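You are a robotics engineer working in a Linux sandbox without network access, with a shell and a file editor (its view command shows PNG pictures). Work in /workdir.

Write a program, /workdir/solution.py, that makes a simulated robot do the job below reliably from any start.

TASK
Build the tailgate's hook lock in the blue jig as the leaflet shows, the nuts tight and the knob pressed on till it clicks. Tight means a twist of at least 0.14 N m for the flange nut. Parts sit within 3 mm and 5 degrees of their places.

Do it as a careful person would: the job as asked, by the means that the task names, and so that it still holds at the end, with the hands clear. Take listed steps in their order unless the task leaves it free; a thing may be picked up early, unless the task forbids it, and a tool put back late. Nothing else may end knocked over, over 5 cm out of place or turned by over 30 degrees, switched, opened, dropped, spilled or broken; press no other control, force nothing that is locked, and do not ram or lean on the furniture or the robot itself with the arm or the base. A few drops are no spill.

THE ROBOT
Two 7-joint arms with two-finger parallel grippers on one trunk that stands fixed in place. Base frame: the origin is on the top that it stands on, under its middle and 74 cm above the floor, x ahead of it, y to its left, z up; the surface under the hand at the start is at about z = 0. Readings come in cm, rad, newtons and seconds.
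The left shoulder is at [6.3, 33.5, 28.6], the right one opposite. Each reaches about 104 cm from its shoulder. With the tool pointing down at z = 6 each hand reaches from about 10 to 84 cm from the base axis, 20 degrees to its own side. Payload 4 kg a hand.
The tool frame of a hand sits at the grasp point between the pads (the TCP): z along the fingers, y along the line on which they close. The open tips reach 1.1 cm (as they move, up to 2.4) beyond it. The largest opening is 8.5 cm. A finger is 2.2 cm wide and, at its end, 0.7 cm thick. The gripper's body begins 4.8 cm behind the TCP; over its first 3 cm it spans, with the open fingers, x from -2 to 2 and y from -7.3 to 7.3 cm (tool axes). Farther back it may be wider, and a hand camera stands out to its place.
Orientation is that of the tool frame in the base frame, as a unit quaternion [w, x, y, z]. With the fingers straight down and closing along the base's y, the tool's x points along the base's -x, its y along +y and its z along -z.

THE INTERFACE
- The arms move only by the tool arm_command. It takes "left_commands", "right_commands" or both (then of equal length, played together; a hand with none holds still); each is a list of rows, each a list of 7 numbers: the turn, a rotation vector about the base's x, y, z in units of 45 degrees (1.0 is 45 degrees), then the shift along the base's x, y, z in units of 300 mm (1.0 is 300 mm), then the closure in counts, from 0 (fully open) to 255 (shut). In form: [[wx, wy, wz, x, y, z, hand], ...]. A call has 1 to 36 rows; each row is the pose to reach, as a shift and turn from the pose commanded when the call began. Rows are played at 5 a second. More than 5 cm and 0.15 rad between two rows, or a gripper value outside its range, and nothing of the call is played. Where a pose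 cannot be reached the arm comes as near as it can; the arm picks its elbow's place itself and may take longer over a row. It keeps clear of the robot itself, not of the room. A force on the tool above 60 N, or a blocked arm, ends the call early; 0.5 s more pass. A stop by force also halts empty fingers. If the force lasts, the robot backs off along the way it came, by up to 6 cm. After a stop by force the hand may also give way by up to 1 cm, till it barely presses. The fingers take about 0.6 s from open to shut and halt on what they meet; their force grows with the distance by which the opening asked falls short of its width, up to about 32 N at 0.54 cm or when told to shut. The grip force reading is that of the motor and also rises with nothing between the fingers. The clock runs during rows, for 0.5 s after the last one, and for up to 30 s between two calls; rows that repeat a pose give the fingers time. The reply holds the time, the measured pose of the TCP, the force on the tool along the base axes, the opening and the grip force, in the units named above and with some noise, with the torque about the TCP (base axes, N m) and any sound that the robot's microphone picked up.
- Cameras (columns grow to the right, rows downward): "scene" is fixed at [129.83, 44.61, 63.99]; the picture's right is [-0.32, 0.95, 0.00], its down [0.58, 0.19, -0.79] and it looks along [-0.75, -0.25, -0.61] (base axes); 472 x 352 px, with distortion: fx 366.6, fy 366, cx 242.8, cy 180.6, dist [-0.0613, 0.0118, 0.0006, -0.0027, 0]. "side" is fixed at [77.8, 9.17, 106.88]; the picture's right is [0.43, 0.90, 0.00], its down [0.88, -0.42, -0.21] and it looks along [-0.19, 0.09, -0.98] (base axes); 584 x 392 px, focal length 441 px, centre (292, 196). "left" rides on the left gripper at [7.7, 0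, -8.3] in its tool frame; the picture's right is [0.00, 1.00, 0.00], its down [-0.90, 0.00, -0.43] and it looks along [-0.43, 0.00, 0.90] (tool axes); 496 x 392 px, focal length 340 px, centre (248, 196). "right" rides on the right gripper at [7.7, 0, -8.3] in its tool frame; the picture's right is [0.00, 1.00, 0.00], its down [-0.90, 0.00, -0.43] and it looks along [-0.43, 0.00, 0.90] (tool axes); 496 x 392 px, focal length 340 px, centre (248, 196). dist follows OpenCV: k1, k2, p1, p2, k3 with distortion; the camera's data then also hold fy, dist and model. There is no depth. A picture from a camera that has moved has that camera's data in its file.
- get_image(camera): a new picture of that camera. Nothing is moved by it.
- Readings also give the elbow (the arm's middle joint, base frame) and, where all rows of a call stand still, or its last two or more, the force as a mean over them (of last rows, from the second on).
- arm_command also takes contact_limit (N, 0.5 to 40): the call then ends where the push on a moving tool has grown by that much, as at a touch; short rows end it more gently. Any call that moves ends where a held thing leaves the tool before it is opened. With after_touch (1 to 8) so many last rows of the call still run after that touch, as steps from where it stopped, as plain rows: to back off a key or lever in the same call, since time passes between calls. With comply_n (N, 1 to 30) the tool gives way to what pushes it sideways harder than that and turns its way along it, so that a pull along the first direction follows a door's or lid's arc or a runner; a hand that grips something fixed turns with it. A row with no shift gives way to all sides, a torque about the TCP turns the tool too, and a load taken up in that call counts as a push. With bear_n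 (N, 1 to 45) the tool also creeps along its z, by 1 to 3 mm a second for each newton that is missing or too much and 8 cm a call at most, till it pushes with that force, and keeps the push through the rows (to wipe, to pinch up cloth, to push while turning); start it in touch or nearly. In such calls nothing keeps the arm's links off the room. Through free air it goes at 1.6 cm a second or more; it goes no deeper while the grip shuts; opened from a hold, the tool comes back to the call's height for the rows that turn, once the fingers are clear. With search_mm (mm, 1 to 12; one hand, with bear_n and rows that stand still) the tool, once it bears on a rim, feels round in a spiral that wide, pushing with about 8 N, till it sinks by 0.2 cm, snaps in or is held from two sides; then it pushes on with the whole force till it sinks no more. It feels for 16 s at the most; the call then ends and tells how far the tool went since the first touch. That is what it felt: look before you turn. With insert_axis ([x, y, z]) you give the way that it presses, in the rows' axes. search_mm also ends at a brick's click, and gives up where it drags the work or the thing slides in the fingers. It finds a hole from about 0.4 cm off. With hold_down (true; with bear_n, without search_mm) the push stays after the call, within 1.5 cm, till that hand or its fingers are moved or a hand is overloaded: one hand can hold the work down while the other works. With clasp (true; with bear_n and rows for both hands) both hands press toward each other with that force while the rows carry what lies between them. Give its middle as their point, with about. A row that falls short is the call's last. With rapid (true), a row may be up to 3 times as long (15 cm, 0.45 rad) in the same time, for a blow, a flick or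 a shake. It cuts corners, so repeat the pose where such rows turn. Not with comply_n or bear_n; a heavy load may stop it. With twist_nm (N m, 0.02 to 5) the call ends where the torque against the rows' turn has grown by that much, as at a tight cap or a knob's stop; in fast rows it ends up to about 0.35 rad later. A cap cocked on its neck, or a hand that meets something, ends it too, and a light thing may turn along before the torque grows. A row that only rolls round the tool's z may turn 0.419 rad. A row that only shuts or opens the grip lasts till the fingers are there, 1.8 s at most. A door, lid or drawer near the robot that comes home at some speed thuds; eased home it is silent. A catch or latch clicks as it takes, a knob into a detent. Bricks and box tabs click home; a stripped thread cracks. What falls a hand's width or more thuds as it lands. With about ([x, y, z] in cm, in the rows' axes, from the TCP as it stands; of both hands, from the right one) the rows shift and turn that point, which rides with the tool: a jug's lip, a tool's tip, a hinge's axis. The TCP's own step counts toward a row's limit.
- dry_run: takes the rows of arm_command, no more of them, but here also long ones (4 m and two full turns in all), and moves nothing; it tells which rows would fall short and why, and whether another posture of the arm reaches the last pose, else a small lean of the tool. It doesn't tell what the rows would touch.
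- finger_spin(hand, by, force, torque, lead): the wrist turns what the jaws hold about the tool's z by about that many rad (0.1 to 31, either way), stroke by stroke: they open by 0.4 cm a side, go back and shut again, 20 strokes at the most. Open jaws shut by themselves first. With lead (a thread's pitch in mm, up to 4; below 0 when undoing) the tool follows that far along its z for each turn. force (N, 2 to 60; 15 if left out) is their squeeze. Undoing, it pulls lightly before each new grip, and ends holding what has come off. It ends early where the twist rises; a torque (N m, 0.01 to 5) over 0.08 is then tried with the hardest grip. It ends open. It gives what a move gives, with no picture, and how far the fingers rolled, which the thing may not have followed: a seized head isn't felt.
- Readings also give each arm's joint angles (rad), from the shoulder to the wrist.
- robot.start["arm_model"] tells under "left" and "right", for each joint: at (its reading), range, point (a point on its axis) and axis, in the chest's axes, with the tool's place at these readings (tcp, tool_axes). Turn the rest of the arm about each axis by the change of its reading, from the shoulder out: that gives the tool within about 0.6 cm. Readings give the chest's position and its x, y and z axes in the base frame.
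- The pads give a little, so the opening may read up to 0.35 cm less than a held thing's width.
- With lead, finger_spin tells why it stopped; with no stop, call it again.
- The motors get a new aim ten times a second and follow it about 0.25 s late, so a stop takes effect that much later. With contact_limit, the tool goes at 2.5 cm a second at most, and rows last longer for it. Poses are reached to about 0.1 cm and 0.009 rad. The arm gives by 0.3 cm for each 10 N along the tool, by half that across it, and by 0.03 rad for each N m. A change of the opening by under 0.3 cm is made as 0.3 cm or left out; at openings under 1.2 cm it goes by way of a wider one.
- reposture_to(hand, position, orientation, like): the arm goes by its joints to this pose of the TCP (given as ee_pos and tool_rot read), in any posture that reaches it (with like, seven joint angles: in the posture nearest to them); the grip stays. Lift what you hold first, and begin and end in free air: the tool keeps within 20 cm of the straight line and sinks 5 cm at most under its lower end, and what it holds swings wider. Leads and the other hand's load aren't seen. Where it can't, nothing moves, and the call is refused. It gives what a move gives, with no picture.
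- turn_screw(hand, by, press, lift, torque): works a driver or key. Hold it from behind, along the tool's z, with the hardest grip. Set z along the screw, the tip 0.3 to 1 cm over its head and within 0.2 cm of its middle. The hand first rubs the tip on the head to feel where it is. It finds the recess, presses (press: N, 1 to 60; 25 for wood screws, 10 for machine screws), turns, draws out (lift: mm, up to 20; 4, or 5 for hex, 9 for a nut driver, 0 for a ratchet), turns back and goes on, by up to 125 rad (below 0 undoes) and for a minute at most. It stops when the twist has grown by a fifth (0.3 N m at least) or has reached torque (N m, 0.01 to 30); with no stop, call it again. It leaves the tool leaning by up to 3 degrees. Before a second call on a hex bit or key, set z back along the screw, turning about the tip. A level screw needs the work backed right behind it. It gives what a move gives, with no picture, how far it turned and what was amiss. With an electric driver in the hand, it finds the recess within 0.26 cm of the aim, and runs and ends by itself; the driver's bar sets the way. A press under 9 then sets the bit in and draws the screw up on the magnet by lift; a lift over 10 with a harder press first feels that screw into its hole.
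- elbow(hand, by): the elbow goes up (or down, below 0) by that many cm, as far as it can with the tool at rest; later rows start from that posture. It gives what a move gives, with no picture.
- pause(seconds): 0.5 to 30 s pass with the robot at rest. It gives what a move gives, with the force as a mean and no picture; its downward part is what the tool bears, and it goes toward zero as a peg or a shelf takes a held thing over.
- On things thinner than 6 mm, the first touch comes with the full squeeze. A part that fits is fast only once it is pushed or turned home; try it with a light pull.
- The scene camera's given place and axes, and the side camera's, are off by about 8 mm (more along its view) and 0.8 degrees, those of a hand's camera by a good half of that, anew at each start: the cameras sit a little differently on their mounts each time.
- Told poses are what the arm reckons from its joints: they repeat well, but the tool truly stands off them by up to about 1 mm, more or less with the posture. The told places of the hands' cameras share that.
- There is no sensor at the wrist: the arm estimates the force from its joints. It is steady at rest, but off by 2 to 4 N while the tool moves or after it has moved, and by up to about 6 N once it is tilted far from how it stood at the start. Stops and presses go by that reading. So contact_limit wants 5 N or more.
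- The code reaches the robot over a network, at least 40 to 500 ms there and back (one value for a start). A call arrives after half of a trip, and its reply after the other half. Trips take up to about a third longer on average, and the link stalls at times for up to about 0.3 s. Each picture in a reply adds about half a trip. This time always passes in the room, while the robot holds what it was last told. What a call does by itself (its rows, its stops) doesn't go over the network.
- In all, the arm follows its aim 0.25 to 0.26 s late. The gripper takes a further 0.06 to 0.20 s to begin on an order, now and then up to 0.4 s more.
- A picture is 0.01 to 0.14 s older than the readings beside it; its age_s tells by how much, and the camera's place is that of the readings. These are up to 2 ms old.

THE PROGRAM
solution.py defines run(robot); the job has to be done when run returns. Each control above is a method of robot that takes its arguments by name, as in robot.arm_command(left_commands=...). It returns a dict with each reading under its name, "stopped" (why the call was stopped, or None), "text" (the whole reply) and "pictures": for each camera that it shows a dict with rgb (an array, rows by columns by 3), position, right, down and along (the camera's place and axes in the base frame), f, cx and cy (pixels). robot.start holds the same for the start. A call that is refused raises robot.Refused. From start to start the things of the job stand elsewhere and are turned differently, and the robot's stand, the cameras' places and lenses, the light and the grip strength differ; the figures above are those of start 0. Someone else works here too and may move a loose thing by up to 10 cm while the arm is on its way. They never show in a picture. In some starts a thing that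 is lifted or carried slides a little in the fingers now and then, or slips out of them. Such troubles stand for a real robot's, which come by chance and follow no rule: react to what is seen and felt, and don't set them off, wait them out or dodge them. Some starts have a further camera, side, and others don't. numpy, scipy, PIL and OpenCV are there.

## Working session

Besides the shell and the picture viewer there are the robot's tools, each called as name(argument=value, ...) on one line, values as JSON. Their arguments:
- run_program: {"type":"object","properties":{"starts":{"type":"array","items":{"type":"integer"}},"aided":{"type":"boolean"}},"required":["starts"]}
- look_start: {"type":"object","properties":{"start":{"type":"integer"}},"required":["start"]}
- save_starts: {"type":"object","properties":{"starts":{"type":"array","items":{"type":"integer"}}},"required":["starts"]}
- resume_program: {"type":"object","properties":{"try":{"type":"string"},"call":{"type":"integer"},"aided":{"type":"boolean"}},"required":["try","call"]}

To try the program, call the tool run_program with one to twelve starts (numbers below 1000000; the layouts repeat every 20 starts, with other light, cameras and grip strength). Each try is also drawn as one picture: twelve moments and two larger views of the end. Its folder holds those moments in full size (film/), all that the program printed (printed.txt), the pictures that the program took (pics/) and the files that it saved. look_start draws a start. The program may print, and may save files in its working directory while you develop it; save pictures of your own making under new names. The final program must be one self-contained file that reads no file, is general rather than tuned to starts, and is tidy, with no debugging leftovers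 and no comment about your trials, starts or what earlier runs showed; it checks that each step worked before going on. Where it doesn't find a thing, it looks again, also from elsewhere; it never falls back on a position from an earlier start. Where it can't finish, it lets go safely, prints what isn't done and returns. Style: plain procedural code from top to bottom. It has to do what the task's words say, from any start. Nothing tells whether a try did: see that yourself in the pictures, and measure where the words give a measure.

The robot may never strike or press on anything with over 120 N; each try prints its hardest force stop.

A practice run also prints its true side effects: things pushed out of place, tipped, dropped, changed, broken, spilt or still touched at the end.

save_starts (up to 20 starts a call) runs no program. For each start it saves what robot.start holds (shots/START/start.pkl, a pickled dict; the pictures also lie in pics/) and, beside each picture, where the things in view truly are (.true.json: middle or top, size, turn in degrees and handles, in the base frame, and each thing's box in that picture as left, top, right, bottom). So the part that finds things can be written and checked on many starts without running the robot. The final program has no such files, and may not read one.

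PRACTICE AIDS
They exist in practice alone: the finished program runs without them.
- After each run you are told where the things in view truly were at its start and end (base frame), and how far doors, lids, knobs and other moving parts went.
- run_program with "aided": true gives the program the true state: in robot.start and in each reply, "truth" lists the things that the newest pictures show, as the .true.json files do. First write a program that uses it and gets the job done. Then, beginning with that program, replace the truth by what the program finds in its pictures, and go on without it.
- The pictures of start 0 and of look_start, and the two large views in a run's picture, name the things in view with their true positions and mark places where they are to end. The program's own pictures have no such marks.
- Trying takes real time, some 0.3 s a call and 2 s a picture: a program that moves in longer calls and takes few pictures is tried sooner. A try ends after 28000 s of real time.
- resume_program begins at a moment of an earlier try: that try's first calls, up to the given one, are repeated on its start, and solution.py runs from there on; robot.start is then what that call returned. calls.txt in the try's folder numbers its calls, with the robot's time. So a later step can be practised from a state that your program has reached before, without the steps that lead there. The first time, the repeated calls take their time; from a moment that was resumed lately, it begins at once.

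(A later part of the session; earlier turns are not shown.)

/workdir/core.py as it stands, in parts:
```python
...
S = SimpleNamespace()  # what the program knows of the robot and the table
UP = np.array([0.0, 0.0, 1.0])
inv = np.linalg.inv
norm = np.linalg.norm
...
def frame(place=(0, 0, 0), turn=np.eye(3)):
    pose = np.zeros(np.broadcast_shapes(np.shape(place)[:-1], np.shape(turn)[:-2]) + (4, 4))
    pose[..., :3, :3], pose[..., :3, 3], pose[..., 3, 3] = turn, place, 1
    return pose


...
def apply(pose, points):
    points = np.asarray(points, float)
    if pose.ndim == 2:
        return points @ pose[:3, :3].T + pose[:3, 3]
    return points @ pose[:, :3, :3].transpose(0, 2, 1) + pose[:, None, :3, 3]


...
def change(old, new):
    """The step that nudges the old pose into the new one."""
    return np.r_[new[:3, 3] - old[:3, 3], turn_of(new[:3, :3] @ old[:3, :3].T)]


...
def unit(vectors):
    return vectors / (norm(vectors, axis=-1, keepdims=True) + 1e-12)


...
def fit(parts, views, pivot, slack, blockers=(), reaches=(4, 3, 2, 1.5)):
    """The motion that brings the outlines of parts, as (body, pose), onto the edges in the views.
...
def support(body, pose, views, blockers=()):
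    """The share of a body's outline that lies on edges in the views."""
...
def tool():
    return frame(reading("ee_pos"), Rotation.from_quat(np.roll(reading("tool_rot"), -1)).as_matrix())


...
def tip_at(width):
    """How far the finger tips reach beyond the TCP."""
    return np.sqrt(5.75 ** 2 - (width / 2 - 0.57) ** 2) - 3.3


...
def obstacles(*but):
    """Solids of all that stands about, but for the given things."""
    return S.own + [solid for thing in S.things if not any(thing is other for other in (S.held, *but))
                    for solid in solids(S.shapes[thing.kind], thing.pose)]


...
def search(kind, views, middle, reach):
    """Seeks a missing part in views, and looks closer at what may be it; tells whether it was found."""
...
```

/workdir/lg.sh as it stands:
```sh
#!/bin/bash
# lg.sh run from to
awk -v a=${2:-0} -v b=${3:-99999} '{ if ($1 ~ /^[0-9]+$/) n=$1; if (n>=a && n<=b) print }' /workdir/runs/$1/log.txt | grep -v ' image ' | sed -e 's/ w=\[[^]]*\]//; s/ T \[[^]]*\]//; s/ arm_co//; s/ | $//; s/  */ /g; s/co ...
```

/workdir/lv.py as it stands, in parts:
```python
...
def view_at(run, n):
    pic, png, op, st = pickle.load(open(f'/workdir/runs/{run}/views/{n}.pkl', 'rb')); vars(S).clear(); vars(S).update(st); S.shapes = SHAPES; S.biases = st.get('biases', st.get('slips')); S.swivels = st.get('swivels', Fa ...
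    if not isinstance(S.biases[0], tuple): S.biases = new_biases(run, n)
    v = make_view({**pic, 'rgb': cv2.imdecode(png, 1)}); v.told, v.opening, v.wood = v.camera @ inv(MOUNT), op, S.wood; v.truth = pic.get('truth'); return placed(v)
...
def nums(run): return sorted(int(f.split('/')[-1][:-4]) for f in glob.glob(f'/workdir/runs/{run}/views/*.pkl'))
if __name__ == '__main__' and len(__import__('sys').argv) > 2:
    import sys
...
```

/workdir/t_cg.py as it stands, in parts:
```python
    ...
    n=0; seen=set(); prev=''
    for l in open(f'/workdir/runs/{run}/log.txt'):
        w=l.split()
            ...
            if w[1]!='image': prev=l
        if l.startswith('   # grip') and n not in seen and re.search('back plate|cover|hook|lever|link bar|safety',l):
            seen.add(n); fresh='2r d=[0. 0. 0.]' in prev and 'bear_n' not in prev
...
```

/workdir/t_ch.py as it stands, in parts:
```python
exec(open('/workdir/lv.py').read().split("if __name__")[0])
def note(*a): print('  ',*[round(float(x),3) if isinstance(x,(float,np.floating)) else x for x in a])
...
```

```bash
cd /workdir; ./lg.sh 036_start101 345 640 170 | grep -v "repost\|[0-9]r d=.* g=1 ->" | head -150
```

```text
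346 t=708.1 7r d=[-2.788 0.864 -0.323] g=183 -> [73.58, -30.96, 13.37] F [0.3, -0.6, -1.8] op 2.38 0.0 
 # review pin block 0.784 [ 77.937 -32.956 0.021] False
 # review link pin 0.776 [ 78.057 -32.944 2.451] True
 # plan link pin 1.385 True [ 77.953 -32.85 6.873] 8.0
348 t=711.2 7r d=[ 4.33 -1.843 -4.885] g=183 -> [77.98, -32.78, 8.5] F [-1.3, 2.4, -0.6] op 2.42 0.1 
350 t=713.5 5r d=[-0.008 -0.021 -1.625] g=183 {'cl': 9} -> [77.92, -32.86, 6.89] F [0.0, 1.2, -1.3] op 2.38 0.1 
351 t=715.1 2r d=[0. 0. 0.] g=254 -> [77.93, -32.85, 6.94] F [0.5, 1.0, 0.1] op 1.6 43.6 
 # grip link pin 0.934 [ 0.013 -0.015 0. 0. -0. -0. ] 1.6
353 t=718.2 9r d=[-0.009 0.002 4.043] g=254 {'cl': 9.5} -> [77.91, -32.85, 11.04] F [0.4, -0.4, -0.6] op 1.6 44.2 
 # grip link pin 0.926 [-0.006 0.003 -0.034 -0. 0.001 -0. ] 1.6
 # SLIPPED link pin [ 64.342 -22.12 7.827]
356 t=724.5 2r d=[0. 0. 0.] g=183 -> [64.35, -22.07, 12.28] F [-0.2, -0.2, 0.6] op 2.42 0.1 
357 t=725.5 1r d=[ 0.028 -0.07 1.622] g=183 -> [64.39, -22.09, 13.87] F [1.3, 0.5, 0.0] op 2.42 0.1 
 # lock [-0.014 -0.014 0.023 -0. 0. 0. ]
 # lock [-0.007 0.009 -0. 0. -0. 0.001]
 # settle link bar 0.933 [ 0.027 -0.021 -0. 0. 0. -0.001]
CHECKPOINT 358 step 9 link pin
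 # closer link pin 0.947 [ 69.354 -22.422 1.312] [(np.float64(0.34), array([ 63.176, -16.02 , 6.181]), array([ 0., 0., -1.]))]
 # closer link pin 0.687 [ 49.857 -12.505 6.313] [(np.float64(0.52), array([ 52.474, -16.351, 2.84 ]), array([0.082, 0.241, 0.967])), (np.float64(0.34), array([ 63.176, -
 # closer link pin 0.566 [ 53.47 -14.678 7.264] [(np.float64(0.51), array([ 60.686, -15.556, 5.095]), array([-0., 0., -1.])), (np.float64(0.52), array([ 52.474, -16.351, 
 # closer link pin 0.396 [ 53.657 -18.694 3.251] [(np.float64(0.5), array([ 52.194, -12.228, 3.884]), array([ 1. , 0.014, -0. ])), (np.float64(0.51), array([ 60.686, -15.
390 t=813.0 2r d=[0. 0. 0.] g=183 -> [52.49, -15.34, 11.56] F [0.2, -1.2, -0.7] op 2.42 0.1 
393 t=823.7 5r d=[-2.68 -2.517 -0.348] g=183 -> [70.29, -35.92, 13.66] F [0.2, 1.2, 0.1] op 2.42 0.1 
 # review pin block 0.833 [ 78.161 -32.938 0.025] False
 # review nut 0.89 [ 74.44 -24.86 -0.007] False
 # review link pin 0.772 [ 72.55 -32.93 2.503] True
 # review collar 0.101 [ 76.434 -36.564 -0.036] False
 # plan link pin 0.89 True [ 72.55 -32.93 6.948] -0.0
395 t=826.7 5r d=[ 2.281 2.946 -5.143] g=183 -> [72.66, -32.92, 8.54] F [-0.2, -0.4, -0.9] op 2.42 0.0 
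397 t=828.8 4r d=[-0.033 -0.003 -1.527] g=183 {'cl': 9} -> [72.56, -32.92, 6.95] F [0.7, 0.6, 1.7] op 2.42 0.1 
398 t=830.4 2r d=[0. 0. 0.] g=254 -> [72.55, -32.92, 6.96] F [0.5, 0.4, 2.3] op 1.56 43.9 
 # grip link pin 0.859 [-0.032 -0.017 0. -0. 0. -0. ] 1.56
400 t=833.5 9r d=[-0.002 0.005 4.008] g=254 {'cl': 9.5} -> [72.5, -32.92, 10.98] F [1.7, 1.4, -0.8] op 1.56 43.6 
 # grip link pin 0.867 [-0.004 0.02 0.008 0. 0.001 -0. ] 1.56
 # grip link pin 0.852 [-0.003 -0.001 -0.001 -0. 0.001 0. ] 1.56
 # lock [ 0.029 -0.005 -0.036 0. 0. 0.001]
 # lock [-0. -0.012 0. -0. 0. -0.001]
404 t=840.9 2r d=[ 0.012 -0.026 -4.01 ] g=254 -> [53.32, -18.8, 8.63] F [1.5, 0.3, 0.8] op 1.56 43.7 
 # grip link pin 0.838 [-0.004 0.004 -0.001 0. 0.001 -0. ] 1.56
 # lock [-0.01 0.011 0.007 0. 0. 0. ]
 # lock [ 0.001 -0.01 0. -0. -0. -0.001]
406 t=843.1 1r d=[0.006 0.007 0.017] g=254 -> [53.32, -18.77, 8.66] F [1.3, 0.3, 0.8] op 1.56 43.9 
407 t=849.3 27r d=[ 0.015 -0.004 -2.548] g=254 {'cl': 6} -> [53.36, -18.74, 6.23] F [0.1, 0.4, 1.5] op 1.56 43.7 
 # grip link pin 0.92 [ 0.001 -0.021 0.005 -0. 0. 0. ] 1.56
 # seat [-0.045 0.045 0.067 -0.003 0.004 0.009] [0.1 0.4 1.5]
409 t=851.2 2r d=[0. 0. 0.] g=183 -> [53.35, -18.77, 6.11] F [1.3, 1.1, 0.4] op 2.46 0.1 
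410 t=852.4 2r d=[-0.012 0. 1.981] g=183 -> [53.44, -18.77, 8.18] F [0.7, 0.2, -1.6] op 2.46 0.0 
 # lock [-0.004 -0.003 -0.005 0. 0. -0. ]
 # lock [ 0.003 -0.006 0. -0. -0. -0.001]
 # settle link pin 0.856 [-0.051 -0.015 0. 0. -0. -0. ]
 # lock [-0.003 -0. 0.005 0. 0. 0.001]
 # lock [ 0.002 -0.004 0. -0. -0. -0.001]
 # settle link bar 0.919 [-0.018 0.024 0. -0. -0. 0.001]
CHECKPOINT 412 step 10 link pin
 # closer link pin 0.542 [ 46.589 -18.953 4.572] [(np.float64(0.46), array([ 47.468, -19.506, 3.007]), array([-0.197, 0.057, 0.979]))]
 # closer link pin 0.417 [ 44.727 -11.288 4.369] [(np.float64(0.43), array([ 43.281, -16.507, 1.781]), array([ 0.281, -0.96 , 0. ])), (np.float64(0.46), array([ 47.468, -
 # closer link pin 0.353 [ 92.472 -26.31 2.406] [(np.float64(0.44), array([ 99.038, -25.023, 3.696]), array([-0., -0., -1.])), (np.float64(0.43), array([ 43.281, -16.507,
 # closer link pin 0.329 [ 56.288 -10.545 3.381] [(np.float64(0.51), array([ 51.439, -12.427, 5.843]), array([-1. , -0.004, -0. ])), (np.float64(0.44), array([ 99.038, -2
 # closer link pin 0.491 [ 49.22 -13.11 6.25] [(np.float64(0.47), array([ 50.385, -12.637, 5.98 ]), array([ 0., -0., 1.]))]
 # closer link pin 0.413 [ 46.428 -18.816 4.838] [(np.float64(0.44), array([ 53.279, -15.061, 7.546]), array([ 0., -0., -1.])), (np.float64(0.47), array([ 50.385, -12.637
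 # closer link pin 0.376 [ 62.583 -15.515 4.957] [(np.float64(0.45), array([ 61.424, -14.843, 6.273]), array([ 0., -0., -1.])), (np.float64(0.44), array([ 53.279, -15.061
 # closer link pin 0.319 [ 93.07 -26.777 1.572] [(np.float64(0.31), array([ 94.23 , -26.736, 1.774]), array([-1. , 0.023, -0. ])), (np.float64(0.45), array([ 61.424, -14.
 # closer link pin 0.833 [ 77.889 -19.86 1.337] [(np.float64(0.93), array([ 77.882, -19.874, 2.748]), array([-0., 0., -1.]))]
558 t=1165.2 2r d=[0. 0. 0.] g=207 -> [71.47, -14.7, 5.22] F [-1.3, -2.7, 0.8] op 1.56 0.1 
559 t=1166.7 3r d=[-0.029 0. 6.015] g=207 -> [71.45, -14.65, 11.21] F [-0.9, -3.2, 0.0] op 1.56 0.0 
561 t=1174.1 1r d=[ 0.029 0.069 -2.467] g=207 -> [72.29, -19.3, 8.77] F [-0.7, -0.5, -0.3] op 1.56 0.1 
563 t=1176.0 3r d=[ 4.854 5.028 -0.011] g=207 -> [77.16, -14.29, 8.66] F [-1.3, 0.6, -0.9] op 1.56 0.0 
 # review cover plate 0.958 [ 78.875 -11.822 0.038] False
 # review pin block 0.881 [ 78.127 -32.986 -0.049] False
 # review nut 0.878 [ 74.387 -24.815 -0.018] False
 # review link pin 0.978 [ 77.853 -19.816 2.691] True
 # plan link pin 9.28 False [ 76.721 -18.758 3.352] -28.0
565 t=1178.2 2r d=[-0.432 -4.451 -2.544] g=207 -> [76.74, -18.71, 6.18] F [-0.1, -1.3, -0.8] op 1.56 0.2 
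567 t=1181.1 8r d=[-0.006 -0.015 -2.819] g=207 {'cl': 9} -> [76.74, -18.74, 3.32] F [-0.2, 0.0, 0.5] op 1.56 0.2 
568 t=1182.7 2r d=[0. 0. 0.] g=254 -> [76.76, -18.73, 3.37] F [-0.5, 0.2, 0.4] op 0.82 44.1 
 # grip link pin 0.895 [-0.114 -0.014 -0.001 0. 0. -0. ] 0.82
570 t=1185.8 9r d=[0.023 0.016 4.019] g=254 {'cl': 9.5} -> [76.72, -18.7, 7.4] F [-0.9, 0.4, -0.3] op 0.82 43.7 
 # grip link pin 0.843 [ 0.001 0.006 -0.001 -0. -0. 0. ] 0.82
 # SLIPPED link pin [ 44.045 -24.205 22.201]
573 t=1223.5 2r d=[0. 0. 0.] g=207 -> [45.07, -24.02, 23.39] F [0.3, 0.0, -0.7] op 1.6 0.0 
574 t=1224.5 1r d=[ 0.021 0.007 -0.007] g=207 -> [45.07, -24.02, 23.39] F [0.3, 0.0, -0.7] op 1.6 0.2 
 # lock [ 0.017 0.007 -0.049 -0. -0. 0. ]
 # lock [-0.006 -0.001 0. -0. 0. 0.002]
 # settle link bar 0.993 [-0.045 0.011 0. 0. 0. 0. ]
CHECKPOINT 575 step 10 link pin
 # closer link pin 0.644 [ 54.839 -25.416 0.466] [(np.float64(0.69), array([ 55.816, -26.248, 0.258]), array([-0.756, 0.593, 0.278]))]
 # closer link pin 0.634 [ 59.271 -31.442 1.541] [(np.float64(0.45), array([ 55.804, -26.741, 1.084]), array([-0.812, 0.56 , -0.167])), (np.float64(0.69), array([ 55.816,
 # closer link pin 0.601 [ 53.693 -18.966 5.668] [(np.float64(0.68), array([ 55.815, -26.262, 0.323]), array([-0.758, 0.598, 0.26 ])), (np.float64(0.45), array([ 55.804, 
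 # closer link pin 0.499 [ 52.339 -20.132 2.54 ] [(np.float64(0.66), array([ 55.786, -26.363, 0.576]), array([-0.722, 0.692, 0. ])), (np.float64(0.68), array([ 55.815, -2
607 t=1305.4 2r d=[0. 0. 0.] g=183 -> [51.34, -20.57, 11.23] F [-0.3, -1.5, -0.6] op 2.42 0.1 
610 t=1321.9 3r d=[-4.54 -5.121 -1.604] g=183 -> [49.81, -28.27, 8.27] F [-0.5, -0.6, 0.9] op 2.42 0.0 
 # review link pin 0.875 [ 55.813 -26.191 0.383] True
 # plan link pin 4.752 True [ 53.139 -24.771 3.194] -1.382
612 t=1324.7 2r d=[ 3.315 3.486 -3.534] g=183 -> [53.15, -24.92, 4.83] F [0.7, -0.2, 1.4] op 2.42 0.0 
614 t=1326.8 4r d=[-0.003 0.045 -1.577] g=183 {'cl': 9} -> [53.11, -24.88, 3.26] F [-1.3, 0.0, 0.8] op 2.42 0.0 
615 t=1328.2 2r d=[0. 0. 0.] g=254 -> [53.1, -24.87, 3.26] F [-1.3, 0.1, 0.9] op 1.56 43.8 
 # grip link pin 0.727 [ 0.003 -0.002 0.003 0. -0.001 0. ] 1.56
617 t=1331.3 9r d=[-0.021 -0.046 4.032] g=254 {'cl': 9.5} -> [53.09, -24.86, 7.28] F [-0.5, -2.1, -0.8] op 1.56 44.2 
 # grip link pin 0.757 [-0. 0.002 0.008 -0. -0.001 -0. ] 1.56
619 t=1335.0 11r d=[-5.536 4.273 4.542] g=254 -> [47.61, -20.71, 11.87] F [1.5, -0.5, -0.1] op 1.56 44.0 
 # grip link pin 0.775 [ 0.001 0.005 0.012 0. -0.001 -0. ] 1.56
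 # lock [-0.028 -0.025 -0.002 -0. 0. -0.002]
 # lock [-0.011 0.008 -0. 0. 0. -0.001]
621 t=1337.0 2r d=[-0.073 0.023 -4.034] g=254 -> [47.51, -20.59, 7.76] F [0.4, -0.7, 1.6] op 1.56 43.8 
 # grip link pin 0.85 [ 0.004 -0.002 0.007 0. -0.001 0. ] 1.56
 # lock [ 0.018 -0.003 0.012 -0. -0. 0.001]
 # lock [-0.01 0.004 0. -0. 0. -0.001]
623 t=1339.0 1r d=[ 0.008 -0.003 0.014] g=254 -> [47.51, -20.58, 7.77] F [0.5, -0.5, 1.9] op 1.56 43.9 
624 t=1345.0 26r d=[ 0.001 -0.007 -2.542] g=254 {'cl': 6} -> [47.54, -20.65, 5.48] F [1.4, -1.3, 6.4] op 1.56 43.7 
 # grip link pin 0.962 [ 0.001 -0.006 0.005 -0. -0. 0. ] 1.56
 # seat [ 0.019 -0.053 0.187 -0. -0. 0.002] [ 1.4 -1.3 6.4]
626 t=1347.8 2r d=[0. 0. 0.] g=183 -> [47.55, -20.63, 5.51] F [0.0, -1.0, 0.9] op 2.46 0.1 
627 t=1349.8 2r d=[ 0.02 -0.009 2.18 ] g=183 -> [47.55, -20.62, 7.41] F [1.5, -0.5, -1.4] op 2.46 0.1 
 # lock [-0.002 0.016 0.029 -0. -0. 0.003]
 # lock [-0.004 0.004 0. -0. 0. 0.001]
 # settle link pin 0.983 [ 0.006 0.033 0. 0. 0. -0. ]
 # lock [ 0.008 -0.005 0.01 -0. -0. 0. ]
 # lock [-0.004 0. 0. -0. 0. -0. ]
 # settle link bar 0.925 [ 0.003 0.001 0. 0. 0. -0.003]
CHECKPOINT 629 step 11 collar
630 t=1353.0 2r d=[0. 0. 0.] g=156 -> [47.6, -20.61, 7.37] F [1.3, -1.5, 0.6] op 3.35 0.0 
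631 t=1354.2 2r d=[0.035 0.012 5.901] g=156 -> [47.6, -20.58, 13.3] F [0.9, -0.8, -0.9] op 3.35 0.1 
633 t=1359.3 2r d=[-0.015 -0.006 -4.678] g=156 -> [56.18, -31.4, 8.64] F [0.0, -0.3, -0.5] op 3.35 0.1 
635 t=1361.3 3r d=[ 7. -0.163 0.016] g=156 -> [63.23, -31.54, 8.69] F [0.2, 0.3, -1.1] op 3.35 0.1 
 # review washer stand 0.885 [ 52.043 -31.431 -0.024] False
 # review nut 0.917 [ 65.732 -27.04 0.038] False
 # review collar 0.987 [ 59.666 -31.434 0.02 ] True
 # plan collar 0.52 True [ 59.666 -31.434 2.729] -0.0
637 t=1363.4 2r d=[-3.531 0.115 -3.729] g=156 -> [59.68, -31.46, 5.03] F [0.9, -0.6, 0.0] op 3.35 0.1 
639 t=1365.9 6r d=[-0.004 0.008 -2.253] g=156 {'cl': 9} -> [59.7, -31.4, 2.69] F [-0.2, -0.2, -0.9] op 3.31 0.1 
640 t=1367.5 2r d=[0. 0. 0.] g=254 -> [59.68, -31.41, 2.68] F [-0.2, -0.2, -0.9] op 2.5 43.7 
```

```bash
cd /workdir; cat > t_cg2.py <<'E'
exec(open('/workdir/lv.py').read().split("if __name__")[0])
import re,sys
runs=sorted(d.split('/')[-1] for d in glob.glob('/workdir/runs/03[1356]*'))[int(sys.argv[1])::2]
for run in runs:
    n=0; seen=set(); prev=''
    for l in open(f'/workdir/runs/{run}/log.txt'):
        w=l.split()
        if w and w[0].isdigit():
            n=int(w[0])
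        if l.startswith('   # grip') and n not in seen and re.search('back plate|cover|hook|lever|link bar|safety',l):
            seen.add(n)
            view=view_at(run,n); body,pose,bl=S.shapes[S.held.kind],view.tool@S.grip,obstacles()
            closing = view.tool[:3, 1]; level = unit(np.cross(closing, UP))
            pivot = frame(apply(view.tool, (0, 0, tip_at(view.opening) - 0.7)), np.c_[level, closing, np.cross(level, closing)])
            res=[]
            for reach in ((8,5,3,2,1.5),(3,2,1.5)):
                p=fit([(body,pose)],[view],pivot,(0.05, 0.05, 0.05, 0.02, 0.02, 0.02),bl,reach)@pose
                res.append((support(body,p,[view],bl),change(inv(pivot)@pose,inv(pivot)@p),p))
                if res[0][0]>.85: break
            if len(res)>1:
                d=norm(apply(res[0][2],body.corners)-apply(res[1][2],body.corners),axis=1).max()
                if d>.12: print(run,n,S.held.kind,f'd={d:.2f}',' '.join(f'{s:.2f}{np.round(c,2)}' for s,c,_ in res),flush=True)
E
(timeout 570 python t_cg2.py 0 > o0.txt &  timeout 570 python t_cg2.py 1 > o1.txt; wait); cat o0.txt o1.txt | sort -k3,3 -k1,1 | sed 's/  */ /g'
```

```text
031_start73 76 back plate d=0.25 0.74[ 0.03 0.1 -0.15 0.01 0.01 0. ] 0.82[ 0. 0. 0. -0. 0. 0.]
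031_start73 80 back plate d=0.27 0.72[-0.01 -0.01 0.04 -0.01 0.01 0.02] 0.47[ 0.04 -0.02 -0.02 0. 0. -0. ]
033_start75 56 back plate d=0.45 0.78[ 0.09 0.18 0.18 0.05 -0.03 0. ] 0.84[-0.03 -0. 0.05 0. -0. 0. ]
033_start75 69 back plate d=0.13 0.82[-0.02 -0.06 -0.09 -0.03 -0.03 -0. ] 0.81[-0.01 -0.05 -0.01 -0.02 -0.03 -0. ]
033_start80 68 back plate d=0.30 0.81[ 0.11 -0.06 -0.07 -0.01 0.01 0.03] 0.53[ 0.06 -0.08 0. -0.01 0. 0.01]
035_start116 56 back plate d=0.28 0.74[ 0.03 0.16 0.11 0.04 -0.01 -0. ] 0.76[-0.02 -0.01 0.08 0. -0. 0. ]
035_start116 95 back plate d=0.31 0.74[ 0.01 0.17 0.05 0.04 -0.01 0. ] 0.80[-0.04 0. -0.02 0.01 0. 0. ]
036_start101 56 back plate d=0.34 0.68[ 0.02 0.14 -0.14 0.01 0. 0.01] 0.76[-0.01 0.01 0.05 0. -0. 0.01]
036_start101 58 back plate d=0.25 0.66[ 0.01 0.09 -0.18 -0. 0.01 0.01] 0.73[-0.01 -0. -0.05 -0.01 0. 0. ]
036_start104 78 back plate d=0.68 0.42[-0.21 0.18 -0.1 0.04 0.03 -0.04] 0.24[ 0.05 0.02 -0.04 0.01 -0.01 -0.01]
036_start116 56 back plate d=0.34 0.74[ 0.02 0.18 0.1 0.05 -0.01 -0. ] 0.78[-0.03 0.01 0.02 0.01 0. -0. ]
036_start92 63 back plate d=0.37 0.66[ 0.03 0.15 -0.18 0.01 0.01 0. ] 0.80[-0. 0.01 0.01 -0. -0. 0. ]
031_start74 472 cover plate d=0.60 0.55[ 0.01 0.01 -0.04 0.01 -0.06 -0. ] 0.68[-0. 0.01 0.03 -0. -0.01 -0. ]
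033_start77 367 cover plate d=0.32 0.63[ 0.02 -0.01 -0.01 -0. 0. -0. ] 0.75[ 0.08 -0.03 0.14 0. -0.03 -0.01]
031_start72 251 hook d=0.37 0.49[-0.03 0.02 0.22 -0.01 0.06 -0.01] 0.30[-0.04 0. 0.01 -0.01 0. 0. ]
033_start81 292 hook d=0.32 0.52[-0.09 -0. -0.15 -0.01 0.03 -0.01] 0.49[-0.01 0.01 0. -0.02 -0.01 0. ]
036_start107 265 hook d=0.60 0.52[ 0.04 -0.06 0.43 -0.02 -0.09 -0.01] 0.41[ 0.03 0.02 0.08 0. -0.03 -0. ]
036_start107 275 hook d=0.40 0.60[ 0.19 -0.01 0.23 0.02 -0.07 -0.01] 0.66[ 0.12 0.03 -0.02 0.01 -0. 0.01]
031_start68 235 lever d=0.25 0.40[ 0.03 -0.01 -0.13 -0.05 0.01 0. ] 0.39[ 0.05 0.03 -0.11 0. 0.01 0. ]
033_start77 207 lever d=0.29 0.73[-0.06 -0. -0.06 -0. 0.03 -0. ] 0.59[ 0.02 -0.01 -0.04 -0.01 -0. -0. ]
033_start77 212 lever d=0.14 0.83[-0.03 0. -0.01 -0. 0.01 0. ] 0.88[-0. -0. -0.01 -0. -0. -0. ]
033_start75 593 safety pin d=0.18 0.82[-0.01 0.01 0.02 0. 0. 0.01] 0.92[ 0.02 0.02 0.19 0. -0.03 0.01]
033_start78 500 safety pin d=0.20 0.77[-0.05 -0.15 -0.08 -0. 0.01 -0.02] 0.91[-0.01 -0.06 0.1 -0. -0.02 -0.01]
033_start81 590 safety pin d=0.33 0.84[-0.07 -0.02 -0.17 -0. 0.03 -0. ] 0.91[ 0. -0.02 0.16 -0. -0.03 -0.01]
033_start82 596 safety pin d=0.30 0.83[ 0.46 -0.04 0.03 -0.01 -0.09 0. ] 0.74[ 0.16 -0.05 0.03 -0.01 -0.03 0. ]
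035_start92 489 safety pin d=0.25 0.83[-0.05 -0.01 -0.16 -0. 0.02 0. ] 0.84[ 0. -0.04 0.08 -0. -0.02 -0. ]
036_start92 498 safety pin d=0.25 0.84[-0.07 -0.01 -0.24 0. 0.03 0. ] 0.84[-0.02 -0.05 0.01 -0. -0.02 -0.01]
```

```bash
cd /workdir; python build.py; diff final_034.py solution.py; md5sum solution.py final_037.py; grep -n "open(\|pickle\|note(\|print(" solution.py
```

```text
undefined set() long [] lines 1992
758a759,773
> def ready_fingers(width):
>     """Sets the empty fingers to a width, after rising till nothing is in their way."""
>     before = opening()
>     sweep = np.vstack([hand_balls(between) for between in np.linspace(before, width, 15)])
>     poses = np.array([raised(tool(), up) for up in np.arange(0, 14, 1.5)])
>     first_free = np.argmax(np.minimum(clearance(poses, sweep, obstacles(), 0.5), lowest(poses, sweep) - S.table))
>     if first_free and counts(width) != S.closure:
>         travel(poses[first_free])
>     set_fingers(width)
>     if opening() > width + 0.5:  # they have met something after all
>         set_fingers(before)
>         glide(raised(tool(), 6), 0.5, contact_limit=10)
>         set_fingers(width)
> 
> 
912c927
<     thing = SimpleNamespace(kind=kind, pose=pose, match=match, built=False, failed=[], tries=0)
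---
>     thing = SimpleNamespace(kind=kind, pose=pose, match=match, built=False, failed=[])
1281c1296
<             set_fingers(OPEN)
---
>             ready_fingers(OPEN)
1288c1303
<     set_fingers(OPEN)
---
>     ready_fingers(OPEN)
1537c1552,1553
<     guesses = [(0, 0, slide, 0.05 * slide) for slide in ((0,) if fresh else (0, 0.3, 0.6, 0.9, 1.2, 1.5))]
---
>     guesses = [(0, 0, 0, 0)]
>     guesses += [(0, 0, slide, 0.08 if long else 0.05 * slide) for slide in (0.3, 0.6, 0.9, 1.2, 1.5) if not fresh]
1540a1557
>     far, near = (8, 5, 3, 2, 1.5), (3, 2, 1.5)  # a far search may mix up the edges of a wall that is seen edge on
1543,1549c1560,1567
<         if match + doubt < 0.85:
<             start = raised(pivot @ frame(turn=about(1, tilt) @ about(2, spin)) @ inv(pivot) @ pose, -slide)
<             wide = np.maximum(slack, (0.1, 0, 0.1, 0, 0.05, 0.05 * S.swivels)) if tilt or spin else slack
<             start = fit([(body, start)], [view], pivot, wide, blockers, (8, 5, 3, 2, 1.5)) @ start
<             score = support(body, start, [view], blockers) - doubt
<             if score > match:
<                 match, best = score, start
---
>         start = raised(pivot @ frame(turn=about(1, tilt) @ about(2, spin)) @ inv(pivot) @ pose, -slide)
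>         wide = np.maximum(slack, (0.1, 0, 0.1, 0, 0.05, 0.05 * S.swivels)) if tilt or spin else slack
>         for reaches in (far, near) if long and not doubt else (far,):
>             if match + doubt < 0.85:
>                 fitted = fit([(body, start)], [view], pivot, wide, blockers, reaches) @ start
>                 score = support(body, fitted, [view], blockers) - doubt
>                 if score > match:
>                     match, best = score, fitted
1634c1652
<         set_fingers(ajar(plan.gape))
---
>         ready_fingers(ajar(plan.gape))
1647c1665
<     set_fingers(ajar(plan.gape))
---
>     ready_fingers(ajar(plan.gape))
1829,1830c1847,1848
<         aside = 0.07 * min(thing.tries, 1) * about(2, 2.4 * thing.tries)[0]  # a new try aims a little elsewhere
<         thing.tries += 1
---
>         aside = 0.07 * min(S.tries, 1) * about(2, 2.4 * S.tries)[0]  # a new try aims a little elsewhere
>         S.tries += 1
1895c1913
<         thing.built, S.lost_holds = True, []
---
>         thing.built, S.lost_holds, S.tries = True, [], 0
1969c1987
<                    lost_holds=[], clicked=False)
---
>                    lost_holds=[], tries=0, clicked=False)
8393989be62d763211d8cc8d1d11f925  solution.py
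8393989be62d763211d8cc8d1d11f925  final_037.py
1992:    print("\n".join(faults) or "The lock is built.")
```

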